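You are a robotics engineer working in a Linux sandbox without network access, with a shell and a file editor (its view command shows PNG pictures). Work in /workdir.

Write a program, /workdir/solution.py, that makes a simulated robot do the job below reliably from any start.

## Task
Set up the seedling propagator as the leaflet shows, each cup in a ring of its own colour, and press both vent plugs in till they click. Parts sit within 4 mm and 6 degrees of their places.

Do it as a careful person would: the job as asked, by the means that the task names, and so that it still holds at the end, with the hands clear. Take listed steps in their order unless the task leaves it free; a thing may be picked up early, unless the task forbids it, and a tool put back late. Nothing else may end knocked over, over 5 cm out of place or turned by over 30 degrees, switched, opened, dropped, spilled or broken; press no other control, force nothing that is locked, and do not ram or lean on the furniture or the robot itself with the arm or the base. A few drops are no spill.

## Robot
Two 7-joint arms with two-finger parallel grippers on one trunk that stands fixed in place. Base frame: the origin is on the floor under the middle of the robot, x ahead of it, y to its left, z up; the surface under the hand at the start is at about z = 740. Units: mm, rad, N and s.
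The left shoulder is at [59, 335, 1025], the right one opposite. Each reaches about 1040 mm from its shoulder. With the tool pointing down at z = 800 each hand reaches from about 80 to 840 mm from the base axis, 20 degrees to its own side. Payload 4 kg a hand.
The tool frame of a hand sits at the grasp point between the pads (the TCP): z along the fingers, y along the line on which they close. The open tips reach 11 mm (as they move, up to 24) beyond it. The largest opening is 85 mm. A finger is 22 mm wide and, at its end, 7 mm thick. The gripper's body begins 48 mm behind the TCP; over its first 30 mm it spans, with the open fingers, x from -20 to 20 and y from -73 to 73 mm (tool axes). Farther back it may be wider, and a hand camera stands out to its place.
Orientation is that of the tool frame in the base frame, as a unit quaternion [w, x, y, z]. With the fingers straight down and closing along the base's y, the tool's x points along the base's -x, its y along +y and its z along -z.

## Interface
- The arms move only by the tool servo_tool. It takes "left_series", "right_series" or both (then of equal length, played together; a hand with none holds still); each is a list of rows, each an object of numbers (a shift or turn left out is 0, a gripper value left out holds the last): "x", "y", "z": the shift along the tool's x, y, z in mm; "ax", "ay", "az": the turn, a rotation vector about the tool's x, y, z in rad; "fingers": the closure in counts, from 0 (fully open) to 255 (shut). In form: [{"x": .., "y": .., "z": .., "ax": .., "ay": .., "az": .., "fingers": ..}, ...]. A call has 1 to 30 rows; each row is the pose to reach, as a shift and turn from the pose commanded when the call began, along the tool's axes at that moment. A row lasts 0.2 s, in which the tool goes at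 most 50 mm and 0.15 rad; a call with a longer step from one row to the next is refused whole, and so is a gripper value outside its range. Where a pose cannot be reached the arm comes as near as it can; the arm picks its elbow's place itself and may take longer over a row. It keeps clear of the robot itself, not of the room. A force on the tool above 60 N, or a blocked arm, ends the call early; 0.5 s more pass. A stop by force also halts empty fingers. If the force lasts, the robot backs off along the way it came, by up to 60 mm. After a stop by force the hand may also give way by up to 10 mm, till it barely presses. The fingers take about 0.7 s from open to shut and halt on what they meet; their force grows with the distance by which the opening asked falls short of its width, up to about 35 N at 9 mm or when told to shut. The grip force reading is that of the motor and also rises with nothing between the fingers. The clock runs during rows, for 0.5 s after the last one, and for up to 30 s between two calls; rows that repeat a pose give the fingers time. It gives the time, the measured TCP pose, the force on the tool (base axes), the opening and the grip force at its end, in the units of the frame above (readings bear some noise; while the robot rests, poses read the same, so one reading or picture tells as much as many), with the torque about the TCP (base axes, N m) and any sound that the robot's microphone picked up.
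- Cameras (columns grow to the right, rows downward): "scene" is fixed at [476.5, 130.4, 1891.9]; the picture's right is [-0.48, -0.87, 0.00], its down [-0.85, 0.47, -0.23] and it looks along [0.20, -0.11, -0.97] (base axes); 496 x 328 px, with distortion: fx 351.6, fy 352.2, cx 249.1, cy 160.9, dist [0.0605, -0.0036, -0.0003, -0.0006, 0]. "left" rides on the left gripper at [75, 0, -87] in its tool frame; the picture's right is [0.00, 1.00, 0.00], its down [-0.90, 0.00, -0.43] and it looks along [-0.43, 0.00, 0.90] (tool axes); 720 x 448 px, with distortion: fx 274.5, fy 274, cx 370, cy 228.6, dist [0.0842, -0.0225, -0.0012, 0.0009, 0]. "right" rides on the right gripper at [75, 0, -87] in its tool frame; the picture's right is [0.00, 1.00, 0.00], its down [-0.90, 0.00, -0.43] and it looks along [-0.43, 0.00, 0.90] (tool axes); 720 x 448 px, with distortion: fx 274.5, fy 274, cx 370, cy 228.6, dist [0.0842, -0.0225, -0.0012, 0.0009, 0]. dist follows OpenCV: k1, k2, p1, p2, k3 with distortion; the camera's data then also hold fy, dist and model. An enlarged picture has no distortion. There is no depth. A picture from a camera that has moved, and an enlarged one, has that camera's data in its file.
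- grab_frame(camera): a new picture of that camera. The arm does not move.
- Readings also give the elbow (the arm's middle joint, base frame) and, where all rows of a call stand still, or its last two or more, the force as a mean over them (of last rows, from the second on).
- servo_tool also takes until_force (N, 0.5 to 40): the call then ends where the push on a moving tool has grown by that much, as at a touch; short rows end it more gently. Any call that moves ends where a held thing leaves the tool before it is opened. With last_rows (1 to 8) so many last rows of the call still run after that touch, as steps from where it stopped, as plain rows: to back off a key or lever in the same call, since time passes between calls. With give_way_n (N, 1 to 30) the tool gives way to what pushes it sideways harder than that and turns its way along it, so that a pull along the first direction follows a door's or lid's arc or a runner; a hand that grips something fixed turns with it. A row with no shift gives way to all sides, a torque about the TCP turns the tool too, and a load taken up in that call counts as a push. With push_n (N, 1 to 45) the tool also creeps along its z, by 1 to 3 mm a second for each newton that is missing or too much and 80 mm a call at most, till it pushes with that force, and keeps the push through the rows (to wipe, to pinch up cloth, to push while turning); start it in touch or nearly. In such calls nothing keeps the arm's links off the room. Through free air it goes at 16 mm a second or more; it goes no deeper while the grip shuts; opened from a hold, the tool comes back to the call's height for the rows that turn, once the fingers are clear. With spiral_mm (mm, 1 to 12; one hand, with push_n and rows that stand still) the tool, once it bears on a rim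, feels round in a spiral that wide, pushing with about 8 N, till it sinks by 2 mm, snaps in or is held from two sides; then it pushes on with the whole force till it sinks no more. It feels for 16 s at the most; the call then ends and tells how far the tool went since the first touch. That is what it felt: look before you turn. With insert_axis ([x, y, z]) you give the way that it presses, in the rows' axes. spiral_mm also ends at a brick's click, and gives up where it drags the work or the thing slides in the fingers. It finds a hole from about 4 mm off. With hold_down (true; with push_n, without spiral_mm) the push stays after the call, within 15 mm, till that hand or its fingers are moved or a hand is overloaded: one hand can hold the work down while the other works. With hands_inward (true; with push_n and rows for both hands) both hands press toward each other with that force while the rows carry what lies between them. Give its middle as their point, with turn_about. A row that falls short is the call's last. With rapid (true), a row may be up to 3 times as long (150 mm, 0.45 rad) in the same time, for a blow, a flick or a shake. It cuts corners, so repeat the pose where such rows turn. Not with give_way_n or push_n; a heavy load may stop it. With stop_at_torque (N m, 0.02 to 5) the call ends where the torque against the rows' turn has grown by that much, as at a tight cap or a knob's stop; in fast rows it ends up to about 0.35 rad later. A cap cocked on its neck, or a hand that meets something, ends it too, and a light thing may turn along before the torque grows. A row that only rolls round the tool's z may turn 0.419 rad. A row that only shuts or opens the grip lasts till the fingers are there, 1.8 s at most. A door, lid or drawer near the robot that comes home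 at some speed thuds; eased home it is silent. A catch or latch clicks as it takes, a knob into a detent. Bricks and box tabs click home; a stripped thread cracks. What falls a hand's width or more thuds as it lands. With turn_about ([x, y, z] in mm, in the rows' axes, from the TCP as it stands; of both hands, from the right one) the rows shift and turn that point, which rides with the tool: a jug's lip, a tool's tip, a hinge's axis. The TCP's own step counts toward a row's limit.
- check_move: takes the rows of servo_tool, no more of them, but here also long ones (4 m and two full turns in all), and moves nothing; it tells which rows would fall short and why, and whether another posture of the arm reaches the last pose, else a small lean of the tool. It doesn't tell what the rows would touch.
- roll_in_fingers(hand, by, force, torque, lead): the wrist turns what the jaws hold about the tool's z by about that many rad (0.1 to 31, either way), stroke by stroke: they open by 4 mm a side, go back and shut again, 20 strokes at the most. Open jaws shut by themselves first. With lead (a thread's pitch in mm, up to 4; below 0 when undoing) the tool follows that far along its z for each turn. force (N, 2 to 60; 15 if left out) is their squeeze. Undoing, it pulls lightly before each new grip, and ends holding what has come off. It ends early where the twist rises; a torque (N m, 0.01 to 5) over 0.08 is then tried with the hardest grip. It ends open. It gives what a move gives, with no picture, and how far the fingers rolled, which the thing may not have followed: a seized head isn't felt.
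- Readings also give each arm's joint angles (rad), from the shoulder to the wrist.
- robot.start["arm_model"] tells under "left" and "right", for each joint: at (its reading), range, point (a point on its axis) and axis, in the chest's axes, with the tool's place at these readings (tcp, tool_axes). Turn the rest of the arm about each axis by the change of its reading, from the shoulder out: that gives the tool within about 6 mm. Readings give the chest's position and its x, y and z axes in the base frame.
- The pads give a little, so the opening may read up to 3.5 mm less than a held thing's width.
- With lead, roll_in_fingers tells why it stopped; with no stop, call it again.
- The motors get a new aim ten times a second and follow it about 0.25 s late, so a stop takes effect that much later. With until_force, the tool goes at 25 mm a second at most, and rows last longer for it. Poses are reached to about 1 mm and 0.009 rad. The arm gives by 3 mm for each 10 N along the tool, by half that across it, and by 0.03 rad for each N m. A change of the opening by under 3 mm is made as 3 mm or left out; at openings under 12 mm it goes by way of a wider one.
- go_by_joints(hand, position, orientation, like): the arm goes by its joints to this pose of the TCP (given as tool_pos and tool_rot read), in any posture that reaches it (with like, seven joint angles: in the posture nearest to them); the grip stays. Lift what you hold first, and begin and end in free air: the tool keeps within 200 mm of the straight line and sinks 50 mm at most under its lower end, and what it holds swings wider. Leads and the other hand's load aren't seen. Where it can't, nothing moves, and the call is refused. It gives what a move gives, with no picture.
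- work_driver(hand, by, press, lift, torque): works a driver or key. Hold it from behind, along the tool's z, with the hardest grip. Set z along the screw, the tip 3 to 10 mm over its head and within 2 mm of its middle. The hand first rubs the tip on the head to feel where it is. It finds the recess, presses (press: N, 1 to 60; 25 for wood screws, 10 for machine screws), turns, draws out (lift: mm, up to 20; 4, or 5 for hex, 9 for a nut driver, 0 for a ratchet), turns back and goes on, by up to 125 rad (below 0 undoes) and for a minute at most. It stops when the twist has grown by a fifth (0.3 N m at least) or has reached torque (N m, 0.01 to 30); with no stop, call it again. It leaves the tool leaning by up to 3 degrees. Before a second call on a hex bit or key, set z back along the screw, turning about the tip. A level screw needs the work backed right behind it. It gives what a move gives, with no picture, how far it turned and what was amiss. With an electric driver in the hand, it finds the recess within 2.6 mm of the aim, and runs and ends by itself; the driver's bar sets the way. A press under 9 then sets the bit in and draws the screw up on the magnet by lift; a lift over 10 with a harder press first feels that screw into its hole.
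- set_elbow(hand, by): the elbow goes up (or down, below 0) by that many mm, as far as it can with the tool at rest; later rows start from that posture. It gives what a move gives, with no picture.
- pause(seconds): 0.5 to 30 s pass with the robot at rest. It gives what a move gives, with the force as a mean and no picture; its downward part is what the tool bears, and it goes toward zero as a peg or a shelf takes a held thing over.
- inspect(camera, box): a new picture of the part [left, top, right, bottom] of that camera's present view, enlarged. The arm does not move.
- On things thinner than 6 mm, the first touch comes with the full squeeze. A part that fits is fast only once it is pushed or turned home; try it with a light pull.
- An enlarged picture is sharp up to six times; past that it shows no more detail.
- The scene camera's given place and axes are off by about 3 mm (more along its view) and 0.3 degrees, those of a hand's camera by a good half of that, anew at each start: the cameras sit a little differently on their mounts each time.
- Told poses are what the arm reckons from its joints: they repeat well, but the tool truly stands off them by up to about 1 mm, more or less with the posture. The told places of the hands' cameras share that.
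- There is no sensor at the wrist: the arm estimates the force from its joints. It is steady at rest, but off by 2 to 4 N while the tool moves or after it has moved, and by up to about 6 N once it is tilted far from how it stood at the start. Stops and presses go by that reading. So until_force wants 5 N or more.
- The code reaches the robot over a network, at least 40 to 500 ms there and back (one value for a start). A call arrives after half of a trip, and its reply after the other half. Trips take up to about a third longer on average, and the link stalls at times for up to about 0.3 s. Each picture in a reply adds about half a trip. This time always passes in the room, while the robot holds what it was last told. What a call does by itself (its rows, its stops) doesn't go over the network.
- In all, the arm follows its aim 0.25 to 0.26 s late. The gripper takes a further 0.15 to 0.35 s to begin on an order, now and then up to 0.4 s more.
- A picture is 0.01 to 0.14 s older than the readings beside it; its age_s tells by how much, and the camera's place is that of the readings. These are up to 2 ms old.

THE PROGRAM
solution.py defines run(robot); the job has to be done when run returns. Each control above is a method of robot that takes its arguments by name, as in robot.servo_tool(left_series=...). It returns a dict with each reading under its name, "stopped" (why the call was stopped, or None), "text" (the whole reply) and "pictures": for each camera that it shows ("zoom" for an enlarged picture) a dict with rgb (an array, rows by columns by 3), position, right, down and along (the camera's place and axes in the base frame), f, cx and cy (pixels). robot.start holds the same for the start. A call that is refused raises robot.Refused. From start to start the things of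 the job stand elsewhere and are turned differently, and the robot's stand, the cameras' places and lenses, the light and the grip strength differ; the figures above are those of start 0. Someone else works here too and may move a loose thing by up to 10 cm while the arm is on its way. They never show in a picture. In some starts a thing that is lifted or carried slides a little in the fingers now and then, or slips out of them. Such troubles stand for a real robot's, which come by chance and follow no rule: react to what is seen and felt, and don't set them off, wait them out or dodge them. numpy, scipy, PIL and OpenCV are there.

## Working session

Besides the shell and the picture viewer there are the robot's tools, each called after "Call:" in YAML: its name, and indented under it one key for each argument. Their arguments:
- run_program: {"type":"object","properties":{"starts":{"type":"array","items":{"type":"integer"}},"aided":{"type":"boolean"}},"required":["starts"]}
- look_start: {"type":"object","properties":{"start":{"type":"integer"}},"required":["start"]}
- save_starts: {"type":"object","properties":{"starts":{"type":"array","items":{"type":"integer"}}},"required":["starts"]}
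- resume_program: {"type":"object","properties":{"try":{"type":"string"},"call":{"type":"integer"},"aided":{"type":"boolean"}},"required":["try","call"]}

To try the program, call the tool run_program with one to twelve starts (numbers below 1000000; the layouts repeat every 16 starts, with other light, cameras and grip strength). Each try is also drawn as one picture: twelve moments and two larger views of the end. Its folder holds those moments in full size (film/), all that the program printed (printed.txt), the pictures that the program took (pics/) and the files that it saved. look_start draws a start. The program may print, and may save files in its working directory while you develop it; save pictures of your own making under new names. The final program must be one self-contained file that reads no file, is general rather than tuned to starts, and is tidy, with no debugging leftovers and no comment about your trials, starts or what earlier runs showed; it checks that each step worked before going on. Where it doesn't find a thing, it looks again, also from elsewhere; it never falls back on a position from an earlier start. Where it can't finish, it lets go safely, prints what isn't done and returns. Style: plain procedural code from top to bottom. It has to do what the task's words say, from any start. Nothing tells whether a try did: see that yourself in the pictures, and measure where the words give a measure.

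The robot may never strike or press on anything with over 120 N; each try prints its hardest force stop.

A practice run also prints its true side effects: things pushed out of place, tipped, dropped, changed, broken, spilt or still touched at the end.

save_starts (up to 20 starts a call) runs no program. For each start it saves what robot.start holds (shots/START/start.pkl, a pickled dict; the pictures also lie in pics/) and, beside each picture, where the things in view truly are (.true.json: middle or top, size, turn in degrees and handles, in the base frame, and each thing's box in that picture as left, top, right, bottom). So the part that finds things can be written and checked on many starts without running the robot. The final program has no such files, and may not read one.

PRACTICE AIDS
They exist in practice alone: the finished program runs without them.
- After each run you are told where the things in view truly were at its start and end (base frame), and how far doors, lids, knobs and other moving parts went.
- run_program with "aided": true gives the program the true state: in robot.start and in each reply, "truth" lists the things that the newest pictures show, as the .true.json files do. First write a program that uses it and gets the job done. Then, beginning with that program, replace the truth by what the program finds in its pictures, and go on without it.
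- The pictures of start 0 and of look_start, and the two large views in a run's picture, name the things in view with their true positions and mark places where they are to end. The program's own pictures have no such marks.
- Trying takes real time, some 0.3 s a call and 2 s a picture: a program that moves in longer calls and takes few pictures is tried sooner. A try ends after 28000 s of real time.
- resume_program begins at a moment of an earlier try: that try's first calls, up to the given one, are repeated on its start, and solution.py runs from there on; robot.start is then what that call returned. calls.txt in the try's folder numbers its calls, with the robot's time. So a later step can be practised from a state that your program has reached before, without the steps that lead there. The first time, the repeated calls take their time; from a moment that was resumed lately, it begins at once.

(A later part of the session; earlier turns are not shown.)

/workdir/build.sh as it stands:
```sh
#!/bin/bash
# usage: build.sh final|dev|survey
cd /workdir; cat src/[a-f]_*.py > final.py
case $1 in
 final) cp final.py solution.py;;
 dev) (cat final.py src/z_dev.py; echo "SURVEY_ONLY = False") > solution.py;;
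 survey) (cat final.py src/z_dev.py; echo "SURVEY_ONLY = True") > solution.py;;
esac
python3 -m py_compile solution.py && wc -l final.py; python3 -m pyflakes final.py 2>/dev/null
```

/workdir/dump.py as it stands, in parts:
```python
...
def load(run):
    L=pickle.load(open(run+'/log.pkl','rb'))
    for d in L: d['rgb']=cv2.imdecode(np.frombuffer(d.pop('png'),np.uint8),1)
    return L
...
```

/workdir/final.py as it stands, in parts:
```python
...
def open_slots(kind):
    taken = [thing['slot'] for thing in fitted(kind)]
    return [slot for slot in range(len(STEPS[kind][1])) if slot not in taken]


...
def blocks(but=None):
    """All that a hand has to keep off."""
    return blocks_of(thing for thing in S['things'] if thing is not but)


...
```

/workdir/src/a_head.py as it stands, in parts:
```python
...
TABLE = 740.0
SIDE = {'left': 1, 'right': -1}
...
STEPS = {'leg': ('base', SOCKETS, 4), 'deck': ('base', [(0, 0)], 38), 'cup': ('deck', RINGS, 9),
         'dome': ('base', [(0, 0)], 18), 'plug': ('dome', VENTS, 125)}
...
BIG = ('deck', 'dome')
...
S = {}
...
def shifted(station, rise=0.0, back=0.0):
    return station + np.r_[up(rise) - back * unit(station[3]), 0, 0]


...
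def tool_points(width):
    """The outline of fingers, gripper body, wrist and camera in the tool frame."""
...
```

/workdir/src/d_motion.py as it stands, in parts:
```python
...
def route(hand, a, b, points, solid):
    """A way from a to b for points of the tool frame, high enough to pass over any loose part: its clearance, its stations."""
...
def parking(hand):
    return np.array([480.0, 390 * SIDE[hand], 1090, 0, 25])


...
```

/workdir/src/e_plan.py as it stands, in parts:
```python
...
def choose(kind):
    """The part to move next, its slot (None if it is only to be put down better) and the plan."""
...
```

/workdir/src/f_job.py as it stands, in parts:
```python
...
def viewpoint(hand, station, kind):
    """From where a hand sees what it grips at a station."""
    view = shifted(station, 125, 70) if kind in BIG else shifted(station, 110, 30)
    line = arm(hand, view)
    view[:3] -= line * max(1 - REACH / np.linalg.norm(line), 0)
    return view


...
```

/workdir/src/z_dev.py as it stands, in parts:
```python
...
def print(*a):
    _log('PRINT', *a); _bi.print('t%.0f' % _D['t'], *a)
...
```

```bash
cd /workdir; cat src/vt.py | head -20; cat > src/t29.py <<'E'
exec(open('/workdir/src/vt.py').read())
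import pickle,copy
from multiprocessing import Pool
W=pickle.load(open('/workdir/worlds.pkl','rb'))
def whole(k):
    S.update(things=copy.deepcopy(W[k]),rings=['white','red','yellow','white','yellow','red'],tried=[]); out=[]; t0=time.process_time()
    pts=tool_points(85)[::3]; last={h:parking(h) for h in SIDE}; worst=99
    def go(tag,h,a,b):
        nonlocal worst
        g=route(h,a,b,pts,blocks())[0]; worst=min(worst,g)
        if g<12: out.append('%s %s gap %.0f %s %s'%(tag,h,g,a.astype(int).tolist(),b.astype(int).tolist()))
    for _ in range(20):
        kind=next((kind for kind in STEPS if open_slots(kind)),None)
        if kind is None: break
        try: th,slot,p=choose(kind)
        except Mishap as e: out.append(kind+' FAIL'); break
        S['tried']=[]; h=p['hand']; side=SIDE[h]
        others=[parking(h),np.array([640.0,280*side,1090,0,50]),np.array([520.,350*side-40,1020,0,27]),np.array([560.,60*side-40,1020,0,30]),last[h]]
        v=viewpoint(h,p['take'],kind)
        for o in others: go(kind+' to view',h,o,v); go(kind+' from view',h,v,o)
        if kind in BIG and slot is not None:
            sb=shifted(p['put'], TABLE + 145 - p['put'][2], 2 * p['put'][4] - 15)
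            for o in others: go(kind+' sight',h,o,sb)
            go(kind+' sight>view',h,sb,v)
        th.update(pose=p['goal'],slot=slot)
        v=viewpoint(h,p['put'],kind); go(kind+' seated',h,shifted(p['put'],70),v)
        for o in others[:4]: go(kind+' leave',h,v,o); go(kind+' leave2',h,shifted(p['put'],110),o)
        last[h]=v
    return '%d worst %.0f %s %.0fs'%(k,worst,'\n   '.join(out[:6]),time.process_time()-t0)
if __name__=='__main__':
    for l in Pool(2).imap(whole,range(16)): print(l,flush=True)
E
./build.sh dev; OMP_NUM_THREADS=1 timeout 550 python3 src/t29.py
```

```text
import sys; sys.path.insert(0,'/workdir')
import numpy as np, cv2, time, glob
from dump import load, montage
np.set_printoptions(precision=1,suppress=True,linewidth=220)
exec(''.join(open(f).read() for f in sorted(glob.glob('/workdir/src/[a-f]_*.py'))))
RUNS=['008_start0','010_start2','010_start3','010_start6','010_start13']
def prep(run):
    L=load('/workdir/runs/'+run)
    tint={h:table_tint([d for d in L if d['hand']==h and 'survey' in d['tag']][:3]) for h in SIDE}
    for d in L: d['tint']=tint[d['hand']]
    return L
def dev(d):
    return develop(dict(d),d['p'],d['R'],d['width'],d['tint'])
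def tp(t): return np.array([t['centre'][0],t['centre'][1],t['yaw'],t['foot_top_z'][0]-TABLE])
def truths(ds,kind):
    out={}
    for d in ds:
        for t in d['truth'] or []:
            if t['name'].endswith(kind): out[tuple(t['centre'])]=t
    return list(out.values())
1214 final.py
0 worst 33  3s
1 worst 30  3s
2 worst 29  3s
3 worst 33  3s
4 worst 37  2s
5 worst 25  5s
6 worst 40  5s
7 worst 15  11s
8 worst 31  5s
9 worst 33  2s
10 worst 34  5s
11 worst 28  3s
12 worst 29  2s
13 worst 38  5s
14 worst 35  5s
15 worst 33  3s
```

```bash
cd /workdir; ./build.sh dev; cat src/x_tuck.py >> solution.py; python3 -m py_compile solution.py
```

```text
1214 final.py
```

Call:
run_program:
  starts: [111,112,115,117,121,124]
  aided: true

```text
start 111: the program ran to its end; ended at 925 s after 451 calls; force stops 0; side effects: none; picture: runs/025_start111/film.png
truly, at the start (base frame, mm): deck leg middle [661.0, 330.0, 762.0], turned 168.0 degrees; deck leg middle [624.0, 85.0, 762.0], turned 66.0 degrees; deck leg middle [646.0, 137.0, 762.0], turned 72.0 degrees; deck leg middle [541.0, 123.0, 762.0], turned 127.0 degrees; cup deck middle [829.0, -325.0, 756.0], turned -88.0 degrees; red seedling cup middle [534.0, -345.0, 782.0], turned -56.0 degrees; white seedling cup middle [626.0, -491.0, 782.0], turned -141.0 degrees; yellow seedling cup middle [671.0, -410.0, 782.0], turned 50.0 degrees; yellow seedling cup middle [610.0, -39.0, 782.0], turned 56.0 degrees; white seedling cup middle [655.0, -245.0, 782.0], turned -103.0 degrees; red seedling cup middle [599.0, -150.0, 782.0], turned -117.0 degrees; clear dome middle [817.0, 305.0, 805.0], turned -90.0 degrees; vent plug middle [539.0, 255.0, 749.0], turned 79.0 degrees; vent plug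 middle [597.0, -216.0, 749.0], turned -2.0 degrees; propagator base middle [773.0, -45.0, 755.0], turned -90.0 degrees
truly, at the end (base frame, mm): deck leg middle [711.0, 69.0, 766.0], turned 172.0 degrees; deck leg middle [846.0, -122.0, 766.0], turned 36.0 degrees; deck leg middle [837.0, 75.0, 766.0], turned 82.0 degrees; deck leg middle [720.0, -128.0, 766.0], turned 81.0 degrees; cup deck middle [779.0, -26.0, 794.0], turned -87.0 degrees; red seedling cup middle [740.0, -94.0, 791.0], turned -101.0 degrees; white seedling cup middle [820.0, -25.0, 791.0], turned -170.0 degrees; yellow seedling cup middle [823.0, -91.0, 791.0], turned -9.0 degrees; yellow seedling cup middle [734.0, 37.0, 791.0], turned -67.0 degrees; white seedling cup middle [737.0, -29.0, 791.0], turned -88.0 degrees; red seedling cup middle [818.0, 41.0, 791.0], turned -72.0 degrees; clear dome middle [780.0, -27.0, 829.0], turned -88.0 degrees; vent plug middle [539.0, 255.0, 749.0], turned 79.0 degrees; vent plug middle [597.0, -216.0, 749.0], turned -2.0 degrees
t74 Looking again, as the right hand did not get through: stopped in row 3 (right hand): the held thing left the tool; the commanded pose is now the measured one
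t645 Looking again, as the dome does not sit in its place
t672 Looking again, as no cup was found within reach
t717 Looking again, as no cup was found within reach
t744 Looking again, as the left hand did not get through: it fell short
t754 Looking again, as the left hand did not get through: it fell short
t778 Looking again, as no cup was found within reach
t821 Looking again, as no cup was found within reach
t853 Looking again, as the left hand did not get through: it fell short
t862 Looking again, as the left hand did not get through: it fell short
t872 Looking again, as the left hand did not get through: it fell short
t924 Not done: 6 cup(s) not fitted, 1 dome(s) not fitted, 2 plug(s) not fitted
t924 calls 451 elbow-wall 101 lens {'l': 1.002, 'r': 0.987} cpu 154 clear dome TILT 4 at [780.0, -27.0, 829.0]

start 112: the program ran to its end; ended at 891 s after 450 calls; force stops 0; side effects: none; picture: runs/025_start112/film.png
truly, at the start (base frame, mm): deck leg middle [535.0, -5.0, 762.0], turned -88.0 degrees; deck leg middle [555.0, 201.0, 762.0], turned -133.0 degrees; deck leg middle [564.0, 299.0, 762.0], turned -104.0 degrees; deck leg middle [572.0, 421.0, 762.0], turned -180.0 degrees; cup deck middle [803.0, -324.0, 756.0], turned -87.0 degrees; red seedling cup middle [597.0, -274.0, 782.0], turned -106.0 degrees; white seedling cup middle [605.0, -71.0, 782.0], turned -7.0 degrees; yellow seedling cup middle [654.0, -455.0, 782.0], turned -37.0 degrees; yellow seedling cup middle [616.0, 3.0, 782.0], turned 62.0 degrees; white seedling cup middle [608.0, -201.0, 782.0], turned 110.0 degrees; red seedling cup middle [647.0, -350.0, 782.0], turned 90.0 degrees; clear dome middle [763.0, 273.0, 805.0], turned -96.0 degrees; vent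 plug middle [541.0, -169.0, 749.0], turned 12.0 degrees; vent plug middle [570.0, 104.0, 749.0], turned 96.0 degrees
truly, at the end (base frame, mm): deck leg middle [820.0, -133.0, 759.0], turned -83.0 degrees; deck leg middle [702.0, -132.0, 760.0], turned -70.0 degrees; deck leg middle [823.0, 67.0, 759.0], turned -94.0 degrees; deck leg middle [711.0, 69.0, 759.0], turned 138.0 degrees; cup deck middle [760.0, -31.0, 784.0], turned -92.0 degrees; red seedling cup middle [802.0, 32.0, 786.0], turned 105.0 degrees; white seedling cup middle [716.0, -31.0, 786.0], turned 9.0 degrees; yellow seedling cup middle [796.0, -100.0, 786.0], turned 144.0 degrees; yellow seedling cup middle [719.0, 35.0, 786.0], turned -81.0 degrees; white seedling cup middle [799.0, -34.0, 786.0], turned -127.0 degrees; red seedling cup middle [713.0, -94.0, 787.0], turned -60.0 degrees; clear dome middle [774.0, -28.0, 830.0], turned -92.0 degrees; vent plug middle [541.0, -169.0, 749.0], turned 12.0 degrees; vent plug middle [570.0, 104.0, 749.0], turned 96.0 degrees
t552 Looking again, as the dome does not sit in its place
t577 Looking again, as no cup was found within reach
t619 Looking again, as no cup was found within reach
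t661 Looking again, as no cup was found within reach
t707 Looking again, as no cup was found within reach
t753 Looking again, as no cup was found within reach
t796 Looking again, as no cup was found within reach
t839 Looking again, as no cup was found within reach
t869 Looking again, as the left hand did not get through: it fell short
t878 Looking again, as the left hand did not get through: it fell short
t887 Looking again, as the left hand did not get through: it fell short
t891 Not done: 6 cup(s) not fitted, 1 dome(s) not fitted, 2 plug(s) not fitted
t891 calls 450 elbow-wall 97 lens {'l': 0.992, 'r': 0.998} cpu 165 deck leg TILT 87 at [820.0, -133.0, 759.0] deck leg TILT 76 at [702.0, -132.0, 760.0] deck leg TILT 88 at [823.0, 67.0, 759.0] deck leg TILT 98 at [711.0, 69.0, 759.0] clear dome TILT 4 at [774.0, -28.0, 830.0]

start 115: the program ran to its end; ended at 427 s after 182 calls; force stops 0; side effects: none; picture: runs/025_start115/film.png
truly, at the start (base frame, mm): deck leg middle [634.0, 153.0, 762.0], turned -123.0 degrees; deck leg middle [602.0, 363.0, 762.0], turned 19.0 degrees; deck leg middle [647.0, 340.0, 762.0], turned 30.0 degrees; deck leg middle [503.0, 172.0, 762.0], turned -98.0 degrees; cup deck middle [871.0, -390.0, 756.0], turned 46.0 degrees; red seedling cup middle [572.0, -3.0, 782.0], turned -105.0 degrees; white seedling cup middle [563.0, -257.0, 782.0], turned 75.0 degrees; yellow seedling cup middle [619.0, -374.0, 782.0], turned -63.0 degrees; yellow seedling cup middle [736.0, -201.0, 782.0], turned 159.0 degrees; white seedling cup middle [633.0, -82.0, 782.0], turned 90.0 degrees; red seedling cup middle [652.0, -193.0, 782.0], turned -27.0 degrees; clear dome middle [790.0, 328.0, 805.0], turned -87.0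 degrees; vent plug middle [565.0, 122.0, 749.0], turned -17.0 degrees; vent plug middle [576.0, -125.0, 749.0], turned -119.0 degrees; propagator base middle [773.0, 5.0, 755.0], turned -90.0 degrees
truly, at the end (base frame, mm): deck leg middle [835.0, -93.0, 766.0], turned -154.0 degrees; deck leg middle [837.0, 104.0, 766.0], turned 29.0 degrees; deck leg middle [711.0, 105.0, 766.0], turned 43.0 degrees; deck leg middle [503.0, 172.0, 762.0], turned -98.0 degrees; cup deck middle [871.0, -390.0, 756.0], turned 46.0 degrees; red seedling cup middle [572.0, -3.0, 782.0], turned -105.0 degrees; white seedling cup middle [563.0, -257.0, 782.0], turned 75.0 degrees; yellow seedling cup middle [619.0, -374.0, 782.0], turned -63.0 degrees; yellow seedling cup middle [736.0, -201.0, 782.0], turned 159.0 degrees; white seedling cup middle [633.0, -82.0, 782.0], turned 90.0 degrees; red seedling cup middle [652.0, -193.0, 782.0], turned -27.0 degrees; clear dome middle [790.0, 328.0, 805.0], turned -87.0 degrees; vent plug middle [565.0, 122.0, 749.0], turned -17.0 degrees; vent plug middle [576.0, -125.0, 749.0], turned -119.0 degrees
t128 Looking again, as the leg is not where it was
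t189 Looking again, as the fallen leg is not where it was
t274 Looking again, as no leg was found within reach
t311 Looking again, as no leg was found within reach
t346 Looking again, as the left hand did not get through: it fell short
t356 Looking again, as the left hand did not get through: it fell short
t408 Looking again, as the right hand did not get through: it fell short
t416 Looking again, as the right hand did not get through: stopped in row 4 (right hand): the arm was blocked (upper arm on something outside); the commanded pose is now the measured one
t418 Looking again, as the right hand did not get through: stopped in row 4 (right hand): the arm was blocked (upper arm on something outside); the commanded pose is now the measured one
t420 Looking again, as the right hand did not get through: stopped in row 3 (right hand): the arm was blocked (upper arm on something outside); the commanded pose is now the measured one
t422 Looking again, as the right hand did not get through: stopped in row 3 (right hand): the arm was blocked (upper arm on something outside); the commanded pose is now the measured one
t424 Looking again, as the right hand did not get through: stopped in row 3 (right hand): the arm was blocked (upper arm on something outside); the commanded pose is now the measured one
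t425 Looking again, as the right hand did not get through: stopped in row 4 (right hand): the arm was blocked; the commanded pose is now the measured one
t427 Stopped, as the right hand did not get through: stopped in row 3 (right hand): the arm was blocked (upper arm on something outside); the commanded pose is now the measured one
t427 Not done: 1 leg(s) not fitted, 1 deck(s) not fitted, 6 cup(s) not fitted, 1 dome(s) not fitted, 2 plug(s) not fitted
t427 calls 182 elbow-wall 69 lens {'l': 1.001, 'r': 0.996} cpu 113

start 117: the program ran to its end; ended at 958 s after 483 calls; force stops 0; side effects: none; picture: runs/025_start117/film.png
truly, at the start (base frame, mm): deck leg middle [573.0, 32.0, 762.0], turned -1.0 degrees; deck leg middle [604.0, 313.0, 762.0], turned -76.0 degrees; deck leg middle [687.0, 441.0, 762.0], turned 138.0 degrees; deck leg middle [628.0, 239.0, 762.0], turned -123.0 degrees; cup deck middle [812.0, -338.0, 756.0], turned -86.0 degrees; red seedling cup middle [652.0, -226.0, 782.0], turned -88.0 degrees; white seedling cup middle [669.0, -303.0, 782.0], turned -144.0 degrees; yellow seedling cup middle [538.0, -261.0, 782.0], turned -127.0 degrees; yellow seedling cup middle [601.0, -458.0, 782.0], turned 156.0 degrees; white seedling cup middle [529.0, -362.0, 782.0], turned 27.0 degrees; red seedling cup middle [606.0, -83.0, 782.0], turned -125.0 degrees; clear dome middle [939.0, 301.0, 805.0], turned -172.0 degrees; vent plug middle [577.0, -181.0, 749.0], turned 75.0 degrees; vent plug middle [712.0, 142.0, 749.0], turned 143.0 degrees; propagator base middle [773.0, -45.0, 755.0], turned -90.0 degrees
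truly, at the end (base frame, mm): deck leg middle [845.0, -123.0, 766.0], turned -31.0 degrees; deck leg middle [836.0, 75.0, 766.0], turned -54.0 degrees; deck leg middle [710.0, 70.0, 766.0], turned 127.0 degrees; deck leg middle [720.0, -128.0, 766.0], turned -121.0 degrees; cup deck middle [778.0, -27.0, 794.0], turned -87.0 degrees; red seedling cup middle [740.0, -94.0, 791.0], turned -140.0 degrees; white seedling cup middle [819.0, -25.0, 791.0], turned 118.0 degrees; yellow seedling cup middle [733.0, 36.0, 791.0], turned -76.0 degrees; yellow seedling cup middle [825.0, -91.0, 791.0], turned 149.0 degrees; white seedling cup middle [736.0, -29.0, 791.0], turned 29.0 degrees; red seedling cup middle [816.0, 42.0, 791.0], turned -145.0 degrees; clear dome middle [778.0, -32.0, 830.0], turned 92.0 degrees; vent plug middle [577.0, -181.0, 749.0], turned 75.0 degrees; vent plug middle [712.0, 142.0, 749.0], turned 143.0 degrees
t688 Looking again, as the dome does not sit in its place
t715 Looking again, as no cup was found within reach
t759 Looking again, as no cup was found within reach
t808 Looking again, as no cup was found within reach
t840 Looking again, as the left hand did not get through: it fell short
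t850 Looking again, as the left hand did not get through: it fell short
t876 Looking again, as no cup was found within reach
t918 Looking again, as no cup was found within reach
t945 Looking again, as the left hand did not get through: it fell short
t954 Looking again, as the left hand did not get through: it fell short
t958 Not done: 6 cup(s) not fitted, 1 dome(s) not fitted, 2 plug(s) not fitted
t958 calls 483 elbow-wall 110 lens {'l': 1.008, 'r': 1.009} cpu 137

start 121: the program ran to its end; ended at 980 s after 478 calls; force stops 0; side effects: none; picture: runs/025_start121/film.png
truly, at the start (base frame, mm): deck leg middle [671.0, 174.0, 762.0], turned 106.0 degrees; deck leg middle [679.0, 300.0, 762.0], turned 83.0 degrees; deck leg middle [632.0, 215.0, 762.0], turned -4.0 degrees; deck leg middle [582.0, 97.0, 762.0], turned -132.0 degrees; cup deck middle [872.0, -285.0, 756.0], turned -102.0 degrees; red seedling cup middle [716.0, -384.0, 782.0], turned -55.0 degrees; white seedling cup middle [651.0, 87.0, 782.0], turned -62.0 degrees; yellow seedling cup middle [608.0, -384.0, 782.0], turned 7.0 degrees; yellow seedling cup middle [715.0, -263.0, 782.0], turned -38.0 degrees; white seedling cup middle [615.0, -245.0, 782.0], turned -89.0 degrees; red seedling cup middle [641.0, -50.0, 782.0], turned -178.0 degrees; clear dome middle [835.0, 325.0, 805.0], turned 75.0 degrees; vent plug middle [604.0, 12.0, 749.0], turned -16.0 degrees; vent plug middle [674.0, -166.0, 749.0], turned 166.0 degrees
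truly, at the end (base frame, mm): deck leg middle [873.0, -79.0, 766.0], turned 74.0 degrees; deck leg middle [747.0, 119.0, 766.0], turned 90.0 degrees; deck leg middle [873.0, 119.0, 766.0], turned 1.0 degrees; deck leg middle [747.0, -79.0, 766.0], turned -120.0 degrees; cup deck middle [810.0, 21.0, 794.0], turned -90.0 degrees; red seedling cup middle [769.0, -45.0, 791.0], turned -2.0 degrees; white seedling cup middle [853.0, 21.0, 791.0], turned -42.0 degrees; yellow seedling cup middle [854.0, -46.0, 791.0], turned 59.0 degrees; yellow seedling cup middle [769.0, 87.0, 791.0], turned -36.0 degrees; white seedling cup middle [769.0, 21.0, 791.0], turned -74.0 degrees; red seedling cup middle [853.0, 87.0, 791.0], turned 166.0 degrees; clear dome middle [812.0, 18.0, 823.0], turned 90.0 degrees; vent plug middle [604.0, 12.0, 749.0], turned -16.0 degrees; vent plug middle [674.0, -166.0, 749.0], turned 166.0 degrees
t609 Looking again, as the dome does not sit in its place
t636 Looking again, as no cup was found within reach
t680 Looking again, as no cup was found within reach
t725 Looking again, as no cup was found within reach
t775 Looking again, as no cup was found within reach
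t829 Looking again, as no cup was found within reach
t878 Looking again, as no cup was found within reach
t922 Looking again, as no cup was found within reach
t956 Looking again, as the left hand did not get through: it fell short
t966 Looking again, as the left hand did not get through: it fell short
t976 Looking again, as the left hand did not get through: it fell short
t980 Not done: 6 cup(s) not fitted, 1 dome(s) not fitted, 2 plug(s) not fitted
t980 calls 478 elbow-wall 99 lens {'l': 1.0, 'r': 0.998} cpu 165

start 124: the program ran to its end; ended at 746 s after 398 calls; force stops 0; side effects: none; picture: runs/025_start124/film.png
truly, at the start (base frame, mm): deck leg middle [531.0, -295.0, 762.0], turned 166.0 degrees; deck leg middle [547.0, 242.0, 762.0], turned 11.0 degrees; deck leg middle [599.0, 127.0, 762.0], turned 166.0 degrees; deck leg middle [624.0, 308.0, 762.0], turned 117.0 degrees; cup deck middle [813.0, -420.0, 756.0], turned -90.0 degrees; red seedling cup middle [615.0, -364.0, 782.0], turned -13.0 degrees; white seedling cup middle [544.0, -585.0, 782.0], turned -84.0 degrees; yellow seedling cup middle [677.0, -562.0, 782.0], turned -57.0 degrees; yellow seedling cup middle [627.0, -469.0, 782.0], turned 6.0 degrees; white seedling cup middle [627.0, -279.0, 782.0], turned -143.0 degrees; red seedling cup middle [533.0, -367.0, 782.0], turned 147.0 degrees; clear dome middle [805.0, 226.0, 805.0], turned -95.0 degrees; vent plug middle [563.0, -208.0, 749.0], turned 114.0 degrees; vent plug middle [610.0, 31.0, 749.0], turned 82.0 degrees
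truly, at the end (base frame, mm): deck leg middle [834.0, -235.0, 766.0], turned 173.0 degrees; deck leg middle [829.0, -38.0, 766.0], turned 16.0 degrees; deck leg middle [708.0, -238.0, 766.0], turned 136.0 degrees; deck leg middle [703.0, -40.0, 766.0], turned 132.0 degrees; cup deck middle [769.0, -138.0, 794.0], turned -89.0 degrees; red seedling cup middle [810.0, -71.0, 791.0], turned -42.0 degrees; white seedling cup middle [811.0, -137.0, 791.0], turned -54.0 degrees; yellow seedling cup middle [812.0, -203.0, 791.0], turned 40.0 degrees; yellow seedling cup middle [726.0, -72.0, 791.0], turned -21.0 degrees; white seedling cup middle [727.0, -138.0, 791.0], turned -132.0 degrees; red seedling cup middle [729.0, -204.0, 791.0], turned -161.0 degrees; clear dome middle [769.0, -139.0, 823.0], turned -89.0 degrees; vent plug middle [770.0, -214.0, 874.0], turned 111.0 degrees; vent plug middle [768.0, -64.0, 874.0], turned 80.0 degrees
t114 Looking again, as the left hand did not get through: it fell short
t746 The propagator is set up.
t746 calls 398 elbow-wall 200 lens {'l': 1.004, 'r': 0.998} cpu 81
```

```bash
cd /workdir; for s in 111 112 117 121 124; do echo == $s; grep "^EXP\|TUCK\|SLID clear" runs/025_start$s/log.txt | cut -c1-200 | head -40; done
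```

```text
== 111
SLID clear dome 548.8 tool frame [ 0.2 -0.4 -0. ] world [0.2 0.4 0.2] tilt 5 at [771.0, -46.0, 841.0]
SLID clear dome 551.1 tool frame [0.3 0.6 0.6] world [ 0.6 -0.6 -0.3] tilt 0 at [769.0, -43.0, 826.0]
EXP dome off (0, 0) ok True short 0 pre [0. 1.] z 18.0 tilt 0 kick 1.0 n 6 maxz 791.0 base [771. -45. -90.   0.]
SLID clear dome 556.9 tool frame [ 0.2 -0.6 -0.9] world [-0.5  0.6  0.8] tilt 5 at [774.0, -45.0, 841.0]
SLID clear dome 559.2 tool frame [ 2.3 -1.   1.2] world [2.5 1.  0.7] tilt 4 at [776.0, -41.0, 835.0]
EXP dome off (3, 0) ok True short 6 pre [4. 0.] z 19.0 tilt 4 kick 131.0 n 6 maxz 791.0 base [778. -46. -89.   0.]
SLID clear dome 565.4 tool frame [0.6 0.3 0.6] world [ 0.9 -0.3  0. ] tilt 7 at [778.0, -44.0, 842.0]
SLID clear dome 567.5 tool frame [-0.4  0.1 -0.3] world [-0.5 -0.1 -0. ] tilt 2 at [775.0, -42.0, 827.0]
EXP dome off (-3, 0) ok True short 3 pre [-1.  2.] z 18.0 tilt 2 kick 1.0 n 6 maxz 791.0 base [778. -42. -89.   0.]
SLID clear dome 574.5 tool frame [-0.2 -0.2 -0.3] world [-0.4  0.2  0. ] tilt 6 at [779.0, -37.0, 842.0]
SLID clear dome 576.6 tool frame [0.7 0.4 0.7] world [ 1.  -0.4 -0. ] tilt 3 at [780.0, -36.0, 832.0]
EXP dome off (0, 3) ok True short 6 pre [2. 5.] z 19.0 tilt 3 kick 0.0 n 6 maxz 791.0 base [777. -36. -89.   0.]
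SLID clear dome 584.8 tool frame [-0.2 -0.7  0.5] world [ 0.2  0.7 -0.5] tilt 7 at [780.0, -38.0, 842.0]
SLID clear dome 586.9 tool frame [ 0.4  0.1 -0.5] world [ 0.  -0.1  0.6] tilt 4 at [779.0, -35.0, 830.0]
EXP dome off (0, -3) ok True short 5 pre [ 4. -2.] z 18.0 tilt 4 kick 1.0 n 6 maxz 791.0 base [777. -37. -89.   0.]
SLID clear dome 595.0 tool frame [-0.3  0.  -0.3] world [-0.4 -0.   0. ] tilt 8 at [779.0, -35.0, 842.0]
SLID clear dome 597.2 tool frame [0.4 0.7 0. ] world [ 0.3 -0.7  0.2] tilt 4 at [779.0, -34.0, 830.0]
EXP dome off (0, 0) ok True short 5 pre [4. 2.] z 18.0 tilt 4 kick 0.0 n 6 maxz 791.0 base [777. -35. -88.   0.]
SLID clear dome 602.9 tool frame [-0.   0.1  0. ] world [ 0.  -0.1 -0. ] tilt 8 at [782.0, -31.0, 843.0]
SLID clear dome 605.0 tool frame [-0.1 -0.2 -0.2] world [-0.2  0.2  0.1] tilt 4 at [781.0, -29.0, 830.0]
EXP dome off (2.5, 2.5) ok True short 5 pre [6. 4.] z 18.0 tilt 4 kick 0.0 n 6 maxz 791.0 base [777. -30. -88.   0.]
SLID clear dome 610.9 tool frame [-0.4  0.1 -0.5] world [-0.7 -0.1  0.1] tilt 8 at [777.0, -31.0, 842.0]
SLID clear dome 613.2 tool frame [ 0.1 -0.4  0.9] world [ 0.6  0.4 -0.6] tilt 4 at [777.0, -29.0, 829.0]
EXP dome off (-2.5, -2.5) ok True short 5 pre [ 1. -1.] z 18.0 tilt 4 kick 0.0 n 6 maxz 791.0 base [777. -30. -88.   0.]
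SLID clear dome 619.1 tool frame [-0.1 -0.3  0.2] world [ 0.   0.3 -0.3] tilt 8 at [782.0, -31.0, 842.0]
SLID clear dome 621.2 tool frame [-0.4  0.3 -0. ] world [-0.3 -0.3 -0.2] tilt 4 at [781.0, -29.0, 830.0]
EXP dome off (2.5, -2.5) ok True short 5 pre [ 6. -1.] z 19.0 tilt 4 kick 1.0 n 6 maxz 791.0 base [778. -30. -88.   0.]
SLID clear dome 627.1 tool frame [-0.2 -0.6 -0.6] world [-0.5  0.6  0.3] tilt 8 at [778.0, -26.0, 843.0]
SLID clear dome 629.2 tool frame [-0.4 -0.1  0.3] world [-0.1  0.1 -0.5] tilt 4 at [777.0, -24.0, 829.0]
EXP dome off (-2.5, 2.5) ok True short 5 pre [1. 4.] z 18.0 tilt 4 kick 1.0 n 6 maxz 791.0 base [777. -25. -88.   0.]
SLID clear dome 636.0 tool frame [-0.3  0.2 -0.1] world [-0.2 -0.2 -0.1] tilt 8 at [781.0, -29.0, 843.0]
SLID clear dome 638.1 tool frame [ 0.6 -0.1 -0.3] world [0.3 0.1 0.6] tilt 4 at [780.0, -27.0, 830.0]
    TUCK True
== 112
SLID clear dome 466.6 tool frame [0.4 0.  0.9] world [ 0.9 -0.  -0.4] tilt 5 at [773.0, -46.0, 841.0]
SLID clear dome 468.6 tool frame [ 0.  -1.2 -2.5] world [-1.6  1.2  2. ] tilt 1 at [769.0, -41.0, 828.0]
EXP dome off (0, 0) ok True short 1 pre [-1.  0.] z 18.0 tilt 1 kick 157.0 n 6 maxz 796.0 base [770. -42. -90.   0.]
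EXP dome off (3, 0) ok False short 24 pre [3. 1.] z 35.0 tilt 3 kick 171.0 n 6 maxz 793.0 base [777. -37. -92.   0.]
SLID clear dome 483.5 tool frame [-2.5  1.3 -1.8] world [-3.1 -1.2 -0.3] tilt 5 at [766.0, -35.0, 832.0]
EXP dome off (-3, 0) ok True short 7 pre [-6.  1.] z 18.0 tilt 6 kick 26.0 n 6 maxz 788.0 base [776. -37. -92.   0.]
EXP dome off (0, 3) ok True short 7 pre [-6.  3.] z 18.0 tilt 6 kick 2.0 n 6 maxz 788.0 base [776. -32. -92.   0.]
EXP dome off (0, -3) ok True short 7 pre [-6. -3.] z 18.0 tilt 6 kick 1.0 n 6 maxz 788.0 base [777. -33. -92.   0.]
SLID clear dome 504.2 tool frame [ 0.1 -0.3 -0.3] world [-0.1  0.3  0.3] tilt 3 at [770.0, -33.0, 842.0]
SLID clear dome 506.2 tool frame [ 0.5 -0.2  0.1] world [0.4 0.2 0.2] tilt 6 at [769.0, -30.0, 832.0]
EXP dome off (0, 0) ok True short 7 pre [-6.  0.] z 18.0 tilt 6 kick 2.0 n 6 maxz 788.0 base [777. -32. -92.   0.]
EXP dome off (2.5, 2.5) ok True short 7 pre [-4.  3.] z 18.0 tilt 6 kick 2.0 n 6 maxz 788.0 base [777. -28. -92.   0.]
SLID clear dome 519.3 tool frame [-0.2 -0.3 -0.2] world [-0.3  0.3  0. ] tilt 3 at [768.0, -31.0, 843.0]
EXP dome off (-2.5, -2.5) ok True short 6 pre [-8. -2.] z 18.0 tilt 5 kick 1.0 n 6 maxz 788.0 base [777. -28. -92.   0.]
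SLID clear dome 527.1 tool frame [1.1 0.3 0. ] world [ 0.8 -0.3  0.7] tilt 3 at [774.0, -31.0, 843.0]
EXP dome off (2.5, -2.5) ok True short 5 pre [-3. -2.] z 18.0 tilt 5 kick 1.0 n 6 maxz 788.0 base [778. -29. -92.   0.]
EXP dome off (-2.5, 2.5) ok False short 12 pre [-7.  3.] z 24.0 tilt 3 kick 1.0 n 6 maxz 787.0 base [778. -28. -92.   0.]
    TUCK True
== 117
SLID clear dome 530.5 tool frame [0.7 0.2 0.3] world [ 0.7 -0.2  0.3] tilt 5 at [772.0, -45.0, 842.0]
SLID clear dome 532.8 tool frame [-0.1  0.2 -0.2] world [-0.2 -0.2  0.1] tilt 1 at [771.0, -43.0, 827.0]
EXP dome off (0, 0) ok True short -0 pre [0. 0.] z 18.0 tilt 0 kick 0.0 n 6 maxz 791.0 base [773. -44. -90.   0.]
SLID clear dome 538.6 tool frame [ 0.5 -0.2 -0.6] world [-0.   0.2  0.7] tilt 5 at [776.0, -44.0, 841.0]
SLID clear dome 540.7 tool frame [ 0.6 -0.6  0.1] world [0.6 0.6 0.3] tilt 2 at [777.0, -42.0, 832.0]
SLID clear dome 542.1 tool frame [2.5 0.9 0.7] world [ 2.4 -0.9  1.1] tilt 4 at [779.0, -44.0, 830.0]
EXP dome off (3, 0) ok True short 4 pre [3. 0.] z 18.0 tilt 4 kick 48.0 n 6 maxz 806.0 base [774. -42. -89.   0.]
SLID clear dome 548.7 tool frame [-0.1  0.2  0.7] world [ 0.4 -0.3 -0.6] tilt 8 at [773.0, -43.0, 843.0]
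SLID clear dome 550.9 tool frame [ 0.2 -0.2  0.3] world [ 0.3  0.2 -0.1] tilt 4 at [773.0, -39.0, 829.0]
EXP dome off (-3, 0) ok True short 4 pre [0. 1.] z 18.0 tilt 4 kick 109.0 n 6 maxz 791.0 base [775. -40. -89.   0.]
SLID clear dome 556.7 tool frame [ 0.3 -0.2 -0.4] world [-0.1  0.3  0.5] tilt 8 at [778.0, -37.0, 842.0]
SLID clear dome 558.8 tool frame [-0.5 -0.5 -0.3] world [-0.6  0.5 -0.1] tilt 4 at [777.0, -33.0, 830.0]
EXP dome off (0, 3) ok True short 5 pre [4. 3.] z 18.0 tilt 4 kick 1.0 n 6 maxz 791.0 base [776. -35. -88.   0.]
SLID clear dome 565.6 tool frame [ 0.6 -1.  -0.6] world [-0.1  1.   0.8] tilt 8 at [779.0, -38.0, 843.0]
SLID clear dome 567.7 tool frame [-0.3  0.7 -0.3] world [-0.4 -0.7 -0. ] tilt 4 at [778.0, -35.0, 830.0]
EXP dome off (0, -3) ok True short 4 pre [ 3. -3.] z 18.0 tilt 4 kick 41.0 n 6 maxz 791.0 base [776. -35. -88.   0.]
SLID clear dome 573.5 tool frame [ 0.2  0.6 -0.4] world [-0.2 -0.6  0.5] tilt 8 at [778.0, -36.0, 843.0]
SLID clear dome 575.6 tool frame [0.1 0.1 0.6] world [ 0.4 -0.1 -0.4] tilt 4 at [777.0, -33.0, 829.0]
EXP dome off (0, 0) ok True short 4 pre [3. 1.] z 18.0 tilt 4 kick 0.0 n 6 maxz 791.0 base [777. -33. -88.   0.]
SLID clear dome 581.2 tool frame [-1.7 -0.4 -1.4] world [-2.2  0.3 -0.2] tilt 6 at [780.0, -29.0, 858.0]
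EXP dome off (2.5, 2.5) ok False short 33 pre [6. 3.] z 41.0 tilt 6 kick 0.0 n 6 maxz 791.0 base [777. -33. -88.   0.]
SLID clear dome 583.4 tool frame [0.1 0.2 0.1] world [ 0.1 -0.2 -0. ] tilt 2 at [776.0, -34.0, 857.0]
SLID clear dome 587.5 tool frame [0.4 0.4 0.3] world [ 0.4 -0.4  0.1] tilt 6 at [775.0, -36.0, 843.0]
SLID clear dome 589.6 tool frame [-0.4  0.1 -0.8] world [-0.8 -0.1  0.4] tilt 2 at [774.0, -33.0, 828.0]
EXP dome off (-2.5, -2.5) ok True short 1 pre [ 0. -1.] z 18.0 tilt 1 kick 0.0 n 6 maxz 791.0 base [777. -33. -88.   0.]
SLID clear dome 596.5 tool frame [-0.9  0.3 -0.5] world [-1.  -0.3 -0.3] tilt 6 at [780.0, -36.0, 842.0]
SLID clear dome 598.6 tool frame [ 0.2 -0.6  0.3] world [ 0.3  0.6 -0.1] tilt 3 at [780.0, -33.0, 831.0]
EXP dome off (2.5, -2.5) ok True short 5 pre [ 4. -2.] z 20.0 tilt 3 kick 0.0 n 6 maxz 791.0 base [777. -32. -88.   0.]
SLID clear dome 606.6 tool frame [-0.7 -0.1 -0.5] world [-0.9  0.  -0.1] tilt 7 at [776.0, -30.0, 843.0]
SLID clear dome 608.7 tool frame [ 0.4 -0.8  0.3] world [0.5 0.8 0. ] tilt 3 at [774.0, -26.0, 828.0]
EXP dome off (-2.5, 2.5) ok True short 2 pre [1. 2.] z 18.0 tilt 2 kick 1.0 n 6 maxz 791.0 base [778. -26. -87.   0.]
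SLID clear dome 615.2 tool frame [-0.6  0.6 -0.7] world [-0.9 -0.6  0.1] tilt 6 at [778.0, -32.0, 844.0]
SLID clear dome 618.0 tool frame [-0.8  0.1 -0.5] world [-0.9 -0.1 -0.1] tilt 1 at [776.0, -30.0, 833.0]
    TUCK False
== 121
SLID clear dome 502.2 tool frame [ 0.5  0.1 -0.5] world [-0.  -0.1  0.7] tilt 5 at [822.0, 9.0, 840.0]
SLID clear dome 505.1 tool frame [ 0.2 -0.8 -0.2] world [0.  0.8 0.2] tilt 1 at [820.0, 10.0, 827.0]
EXP dome off (0, 0) ok True short 0 pre [1. 1.] z 18.0 tilt 0 kick 1.0 n 6 maxz 791.0 base [821.   9. -90.   0.]
SLID clear dome 512.4 tool frame [-0.4 -0.9  0.1] world [-0.2  0.8 -0.4] tilt 5 at [825.0, 9.0, 840.0]
SLID clear dome 514.5 tool frame [ 0.3  0.8 -0.1] world [ 0.1 -0.8  0.2] tilt 0 at [823.0, 11.0, 825.0]
EXP dome off (3, 0) ok True short 1 pre [ 5. -1.] z 18.0 tilt 0 kick 0.0 n 6 maxz 791.0 base [823.   9. -90.   0.]
SLID clear dome 523.4 tool frame [ 0.8 -0.2  0.5] world [0.9 0.2 0.2] tilt 5 at [819.0, 9.0, 841.0]
SLID clear dome 525.5 tool frame [-0.5 -0.1  0.1] world [-0.4  0.1 -0.4] tilt 0 at [817.0, 12.0, 826.0]
EXP dome off (-3, 0) ok True short 1 pre [-4. -1.] z 18.0 tilt 0 kick 1.0 n 6 maxz 791.0 base [818.  10. -90.   0.]
SLID clear dome 532.5 tool frame [0.  0.1 0.4] world [ 0.3 -0.1 -0.2] tilt 4 at [818.0, 13.0, 840.0]
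SLID clear dome 535.4 tool frame [ 0.   0.1 -0.1] world [-0.  -0.1  0. ] tilt 0 at [817.0, 17.0, 826.0]
EXP dome off (0, 3) ok True short 1 pre [0. 4.] z 18.0 tilt 0 kick 1.0 n 6 maxz 791.0 base [817.  15. -90.   0.]
SLID clear dome 542.0 tool frame [-0.1  0.4 -0.6] world [-0.5 -0.4  0.4] tilt 5 at [817.0, 12.0, 841.0]
SLID clear dome 544.1 tool frame [ 0.5 -0.5  0.2] world [0.5 0.5 0.2] tilt 2 at [815.0, 16.0, 831.0]
EXP dome off (0, -3) ok True short 0 pre [ 0. -2.] z 18.0 tilt 0 kick 1.0 n 6 maxz 791.0 base [815.  14. -90.   0.]
SLID clear dome 550.4 tool frame [-0.1  0.1  0.4] world [ 0.2 -0.1 -0.4] tilt 5 at [814.0, 14.0, 841.0]
SLID clear dome 553.2 tool frame [0.3 0.3 0.1] world [ 0.3 -0.3  0.1] tilt 1 at [814.0, 16.0, 827.0]
EXP dome off (0, 0) ok True short 1 pre [0. 1.] z 18.0 tilt 0 kick 1.0 n 6 maxz 791.0 base [814.  14. -90.   0.]
SLID clear dome 562.2 tool frame [-0.3 -0.2 -0.2] world [-0.4  0.2 -0.1] tilt 4 at [815.0, 17.0, 840.0]
SLID clear dome 564.5 tool frame [0.4 0.3 0.5] world [ 0.6 -0.3 -0.1] tilt 1 at [814.0, 19.0, 826.0]
EXP dome off (2.5, 2.5) ok True short 0 pre [3. 2.] z 18.0 tilt 0 kick 1.0 n 6 maxz 791.0 base [815.  17. -90.   0.]
SLID clear dome 571.5 tool frame [-0.4  0.4  0.5] world [ 0.  -0.4 -0.6] tilt 5 at [811.0, 14.0, 840.0]
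SLID clear dome 573.7 tool frame [ 0.4 -0.3  0. ] world [0.3 0.3 0.2] tilt 1 at [810.0, 17.0, 826.0]
EXP dome off (-2.5, -2.5) ok True short 0 pre [-3. -2.] z 18.0 tilt 0 kick 1.0 n 6 maxz 791.0 base [811.  17. -90.   0.]
SLID clear dome 581.8 tool frame [-0.2  0.8  0.1] world [-0.1 -0.8 -0.1] tilt 5 at [813.0, 14.0, 840.0]
SLID clear dome 584.0 tool frame [-0.2 -0.5 -0.1] world [-0.2  0.5 -0.1] tilt 1 at [811.0, 17.0, 826.0]
EXP dome off (2.5, -2.5) ok True short 0 pre [ 2. -1.] z 18.0 tilt 0 kick 0.0 n 6 maxz 791.0 base [812.  17. -90.   0.]
SLID clear dome 591.1 tool frame [-0.1 -0.3  0.2] world [ 0.1  0.3 -0.2] tilt 5 at [809.0, 19.0, 840.0]
SLID clear dome 593.2 tool frame [ 0.2 -0.1 -0.4] world [-0.1  0.1  0.4] tilt 1 at [807.0, 23.0, 827.0]
EXP dome off (-2.5, 2.5) ok True short 0 pre [-2.  3.] z 18.0 tilt 0 kick 1.0 n 6 maxz 791.0 base [809.  20. -90.   0.]
SLID clear dome 600.0 tool frame [ 0.4  0.7 -0.9] world [-0.4 -0.7  1. ] tilt 5 at [811.0, 16.0, 841.0]
SLID clear dome 602.1 tool frame [ 0.4 -0.6  0.9] world [ 0.9  0.6 -0.4] tilt 0 at [810.0, 20.0, 827.0]
    TUCK True
== 124
SLID clear dome 553.5 tool frame [-0.6  0.2 -0.1] world [-0.3 -0.2 -0.4] tilt 5 at [773.0, -146.0, 840.0]
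SLID clear dome 555.6 tool frame [0.7 0.1 0.4] world [ 0.7 -0.1  0.4] tilt 1 at [772.0, -143.0, 827.0]
EXP dome off (0, 0) ok True short 0 pre [2. 0.] z 18.0 tilt 0 kick 0.0 n 6 maxz 791.0 base [ 772. -145.  -90.    0.]
SLID clear dome 562.2 tool frame [0.2 0.4 0.4] world [ 0.4 -0.4  0. ] tilt 5 at [777.0, -147.0, 841.0]
SLID clear dome 564.7 tool frame [ 0.2 -0.3 -0.3] world [-0.2  0.3  0.3] tilt 1 at [776.0, -143.0, 834.0]
SLID clear dome 567.3 tool frame [-3.4 -0.   3. ] world [ 0.5  0.  -4.6] tilt 0 at [776.0, -143.0, 850.0]
EXP dome off (3, 0) ok False short 10 pre [5. 0.] z 27.0 tilt 1 kick 0.0 n 6 maxz 791.0 base [ 772. -144.  -90.    0.]
SLID clear dome 572.3 tool frame [0.9 0.  0.2] world [0.6 0.  0.7] tilt 5 at [771.0, -147.0, 837.0]
SLID clear dome 574.6 tool frame [ 0.   0.7 -0.5] world [-0.4 -0.7  0.3] tilt 0 at [768.0, -143.0, 824.0]
EXP dome off (-3, 0) ok True short 5 pre [-1. -1.] z 18.0 tilt 0 kick 1.0 n 6 maxz 791.0 base [ 769. -144.  -90.    0.]
SLID clear dome 582.2 tool frame [ 0.8 -0.6  0.1] world [0.5 0.6 0.6] tilt 5 at [771.0, -142.0, 836.0]
SLID clear dome 584.2 tool frame [-0.2  0.9 -0.5] world [-0.5 -0.9  0.2] tilt 0 at [768.0, -139.0, 824.0]
EXP dome off (0, 3) ok True short 5 pre [1. 3.] z 18.0 tilt 0 kick 1.0 n 6 maxz 791.0 base [ 769. -140.  -89.    0.]
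SLID clear dome 589.9 tool frame [ 0.3 -0.4  0. ] world [0.2 0.4 0.2] tilt 5 at [771.0, -145.0, 837.0]
SLID clear dome 591.9 tool frame [-0.9  0.4  0.1] world [-0.4 -0.4 -0.8] tilt 0 at [769.0, -140.0, 823.0]
EXP dome off (0, -3) ok True short 5 pre [ 2. -3.] z 18.0 tilt 0 kick 0.0 n 6 maxz 791.0 base [ 768. -140.  -89.    0.]
SLID clear dome 597.3 tool frame [0.1 0.  0.2] world [ 0.2 -0.  -0.1] tilt 5 at [770.0, -142.0, 837.0]
SLID clear dome 599.4 tool frame [ 0.2 -0.9  0.1] world [0.2 0.9 0.1] tilt 0 at [767.0, -138.0, 824.0]
EXP dome off (0, 0) ok True short 5 pre [1. 0.] z 18.0 tilt 0 kick 1.0 n 6 maxz 791.0 base [ 768. -140.  -89.    0.]
SLID clear dome 605.0 tool frame [-0.  -0.7 -0.8] world [-0.7  0.7  0.4] tilt 4 at [771.0, -139.0, 837.0]
SLID clear dome 607.0 tool frame [ 0.4 -0.1  0.1] world [0.3 0.1 0.3] tilt 0 at [769.0, -135.0, 824.0]
EXP dome off (2.5, 2.5) ok True short 4 pre [5. 2.] z 18.0 tilt 0 kick 0.0 n 6 maxz 791.0 base [ 769. -137.  -89.    0.]
SLID clear dome 612.5 tool frame [ 0.5  0.5 -0. ] world [ 0.3 -0.5  0.5] tilt 5 at [769.0, -141.0, 837.0]
SLID clear dome 614.5 tool frame [ 0.  -0.9 -0.6] world [-0.5  0.9  0.4] tilt 0 at [765.0, -137.0, 824.0]
EXP dome off (-2.5, -2.5) ok True short 5 pre [-1. -3.] z 18.0 tilt 0 kick 1.0 n 6 maxz 791.0 base [ 767. -138.  -89.    0.]
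SLID clear dome 620.1 tool frame [-1.1  0.3  0.1] world [-0.5 -0.3 -1. ] tilt 5 at [771.0, -142.0, 837.0]
SLID clear dome 622.4 tool frame [ 0.7  0.2 -0.2] world [ 0.2 -0.2  0.6] tilt 2 at [769.0, -140.0, 831.0]
EXP dome off (2.5, -2.5) ok False short 12 pre [ 5. -3.] z 25.0 tilt 0 kick 1.0 n 6 maxz 791.0 base [ 768. -139.  -89.    0.]
SLID clear dome 629.9 tool frame [-0.   0.2  0.5] world [ 0.4 -0.2 -0.3] tilt 5 at [767.0, -139.0, 837.0]
SLID clear dome 631.9 tool frame [-0.1 -0.2  0.3] world [ 0.2  0.2 -0.3] tilt 0 at [765.0, -134.0, 824.0]
EXP dome off (-2.5, 2.5) ok True short 4 pre [-2.  2.] z 18.0 tilt 0 kick 1.0 n 6 maxz 791.0 base [ 765. -135.  -89.    0.]
SLID clear dome 638.5 tool frame [ 0.1 -0.  -0.4] world [-0.3  0.1  0.3] tilt 5 at [770.0, -141.0, 837.0]
SLID clear dome 640.5 tool frame [-0.4 -0.4  0.3] world [ 0.1  0.4 -0.5] tilt 0 at [767.0, -137.0, 824.0]
    TUCK True
```

```bash
cd /workdir; for s in 111 112 115 117 121 124; do echo == $s; grep -B2 "PRINT.*fell short" runs/025_start$s/log.txt | cut -c1-260 | head -9; grep "REFUSED\|unwind" runs/025_start$s/log.txt | cut -c1-200 | head; done
```

```text
== 111
  #372 pic 77 survey
  #373 744 survey/travel/move l [608.8, 34.1, 1026.9] F[0.0, -0.4, -0.2] w85.3 el[396, 346, 1278] q[1.497, 1.492, -1.424]  [('left hand out of reach, approached as far as the arm can', 'row 10 (row 10: joint 1 at its end (1 is at the shoulder); short by 4.0 mm
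PRINT Looking again, as the left hand did not get through: it fell short
--
  #377 pic 79 survey
  #378 754 survey/travel/move l [615.5, 36.5, 1022.2] F[-0.1, -0.6, 0.3] w85.3 el[396, 343, 1276] q[1.475, 1.489, -1.388]  [('left hand out of reach, approached as far as the arm can', 'row 12 (row 12: joint 1 at its end (1 is at the shoulder); short by 20.0 m
PRINT Looking again, as the left hand did not get through: it fell short
--
  #417 pic 93 survey
== 112
  #438 pic 99 survey
  #439 869 survey/travel/move l [548.1, 30.4, 1023.6] F[-1.3, 0.2, -1.1] w85.2 el[371, 343, 1308] q[1.403, 1.471, -1.56]  [('left hand out of reach, approached as far as the arm can', 'row 11 (row 11: joint 1 at its end (1 is at the shoulder); short by 13.0 mm
PRINT Looking again, as the left hand did not get through: it fell short
--
  #443 pic 101 survey
  #444 878 survey/travel/move l [610.8, 35.0, 1026.5] F[-1.0, 0.4, 1.3] w85.2 el[395, 343, 1277] q[1.494, 1.499, -1.421]  [('left hand out of reach, approached as far as the arm can', 'row 10 (row 10: joint 1 at its end (1 is at the shoulder); short by 7.0 mm 
PRINT Looking again, as the left hand did not get through: it fell short
--
  #448 pic 103 survey
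== 115
  #145 pic 39 survey
  #146 346 survey/travel/move l [611.4, 35.8, 1026.8] F[-0.9, 0.1, 0.9] w85.3 el[403, 345, 1267] q[1.538, 1.538, -1.431]  [('left hand out of reach, approached as far as the arm can', 'row 10 (row 10: joint 1 at its end (1 is at the shoulder); short by 8.0 mm 
PRINT Looking again, as the left hand did not get through: it fell short
--
  #150 pic 41 survey
  #151 356 survey/travel/move l [616.9, 36.8, 1022.3] F[-1.5, 0.4, 0.8] w85.3 el[402, 346, 1269] q[1.494, 1.51, -1.386]  [('left hand out of reach, approached as far as the arm can', 'row 12 (row 12: joint 1 at its end (1 is at the shoulder); short by 21.0 mm 
PRINT Looking again, as the left hand did not get through: it fell short
--
PLAN leg [502.5 177.5   0.    0. ] -> [710.  -91.5 -90.    4. ] effort 10.5 right [45.6 35. ] [98.9 35. ] 15 0.2s
== 117
  #434 pic 77 survey
  #435 840 survey/travel/move l [609.3, 33.2, 1026.8] F[0.2, -0.3, -3.2] w85.3 el[403, 347, 1268] q[1.536, 1.529, -1.433]  [('left hand out of reach, approached as far as the arm can', 'row 10 (row 10: joint 1 at its end (1 is at the shoulder); short by 4.0 mm
PRINT Looking again, as the left hand did not get through: it fell short
--
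  #439 pic 79 survey
  #440 850 survey/travel/move l [616.6, 36.4, 1022.6] F[-0.5, -0.7, 0.4] w85.3 el[395, 345, 1279] q[1.461, 1.471, -1.388]  [('left hand out of reach, approached as far as the arm can', 'row 12 (row 12: joint 1 at its end (1 is at the shoulder); short by 21.0 m
PRINT Looking again, as the left hand did not get through: it fell short
--
  #476 pic 93 survey
== 121
  #466 pic 99 survey
  #467 956 survey/travel/move l [545.3, 29.0, 1024.2] F[2.1, -0.2, -0.6] w85.1 el[365, 342, 1312] q[1.388, 1.454, -1.564]  [('left hand out of reach, approached as far as the arm can', 'row 11 (row 11: joint 1 at its end (1 is at the shoulder); short by 10.0 m
PRINT Looking again, as the left hand did not get through: it fell short
--
  #471 pic 101 survey
  #472 966 survey/travel/move l [611.0, 36.1, 1025.4] F[1.4, -0.5, 0.4] w85.1 el[400, 346, 1271] q[1.525, 1.518, -1.429]  [('left hand out of reach, approached as far as the arm can', 'row 10 (row 10: joint 1 at its end (1 is at the shoulder); short by 7.0 mm 
PRINT Looking again, as the left hand did not get through: it fell short
--
  #476 pic 103 survey
== 124
  #46 110 pick/move l [580.3, 133.3, 803.7] F[-0.3, 2.3, -0.9] w14.8 el[444, 419, 1170] q[-0.183, -1.358, 0.806]  
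  #47 114 aim/hover/travel/move l [746.6, -126.6, 883.0] F[0.7, -1.3, -1.1] w14.8 el[479, 353, 1029] q[-0.745, -0.841, 2.129]  [('left hand out of reach, approached as far as the arm can', 'row 14 (row 14: joint 1 at its end (1 is at the shoulder); short by 21
PRINT Looking again, as the left hand did not get through: it fell short
  #71 177 get_ready/unwind/travel/move l [640.0, 280.2, 1090.6] F[0.0, 2.2, -0.2] w85.1 el[314, 580, 1247] q[-1.381, -1.421, 1.852]  
  #72 185 get_ready/unwind l [640.1, 280.0, 1089.4] F[0.4, 0.2, -0.6] w85.1 el[130, 317, 1440] q[0.387, 0.215, -0.476]  
```

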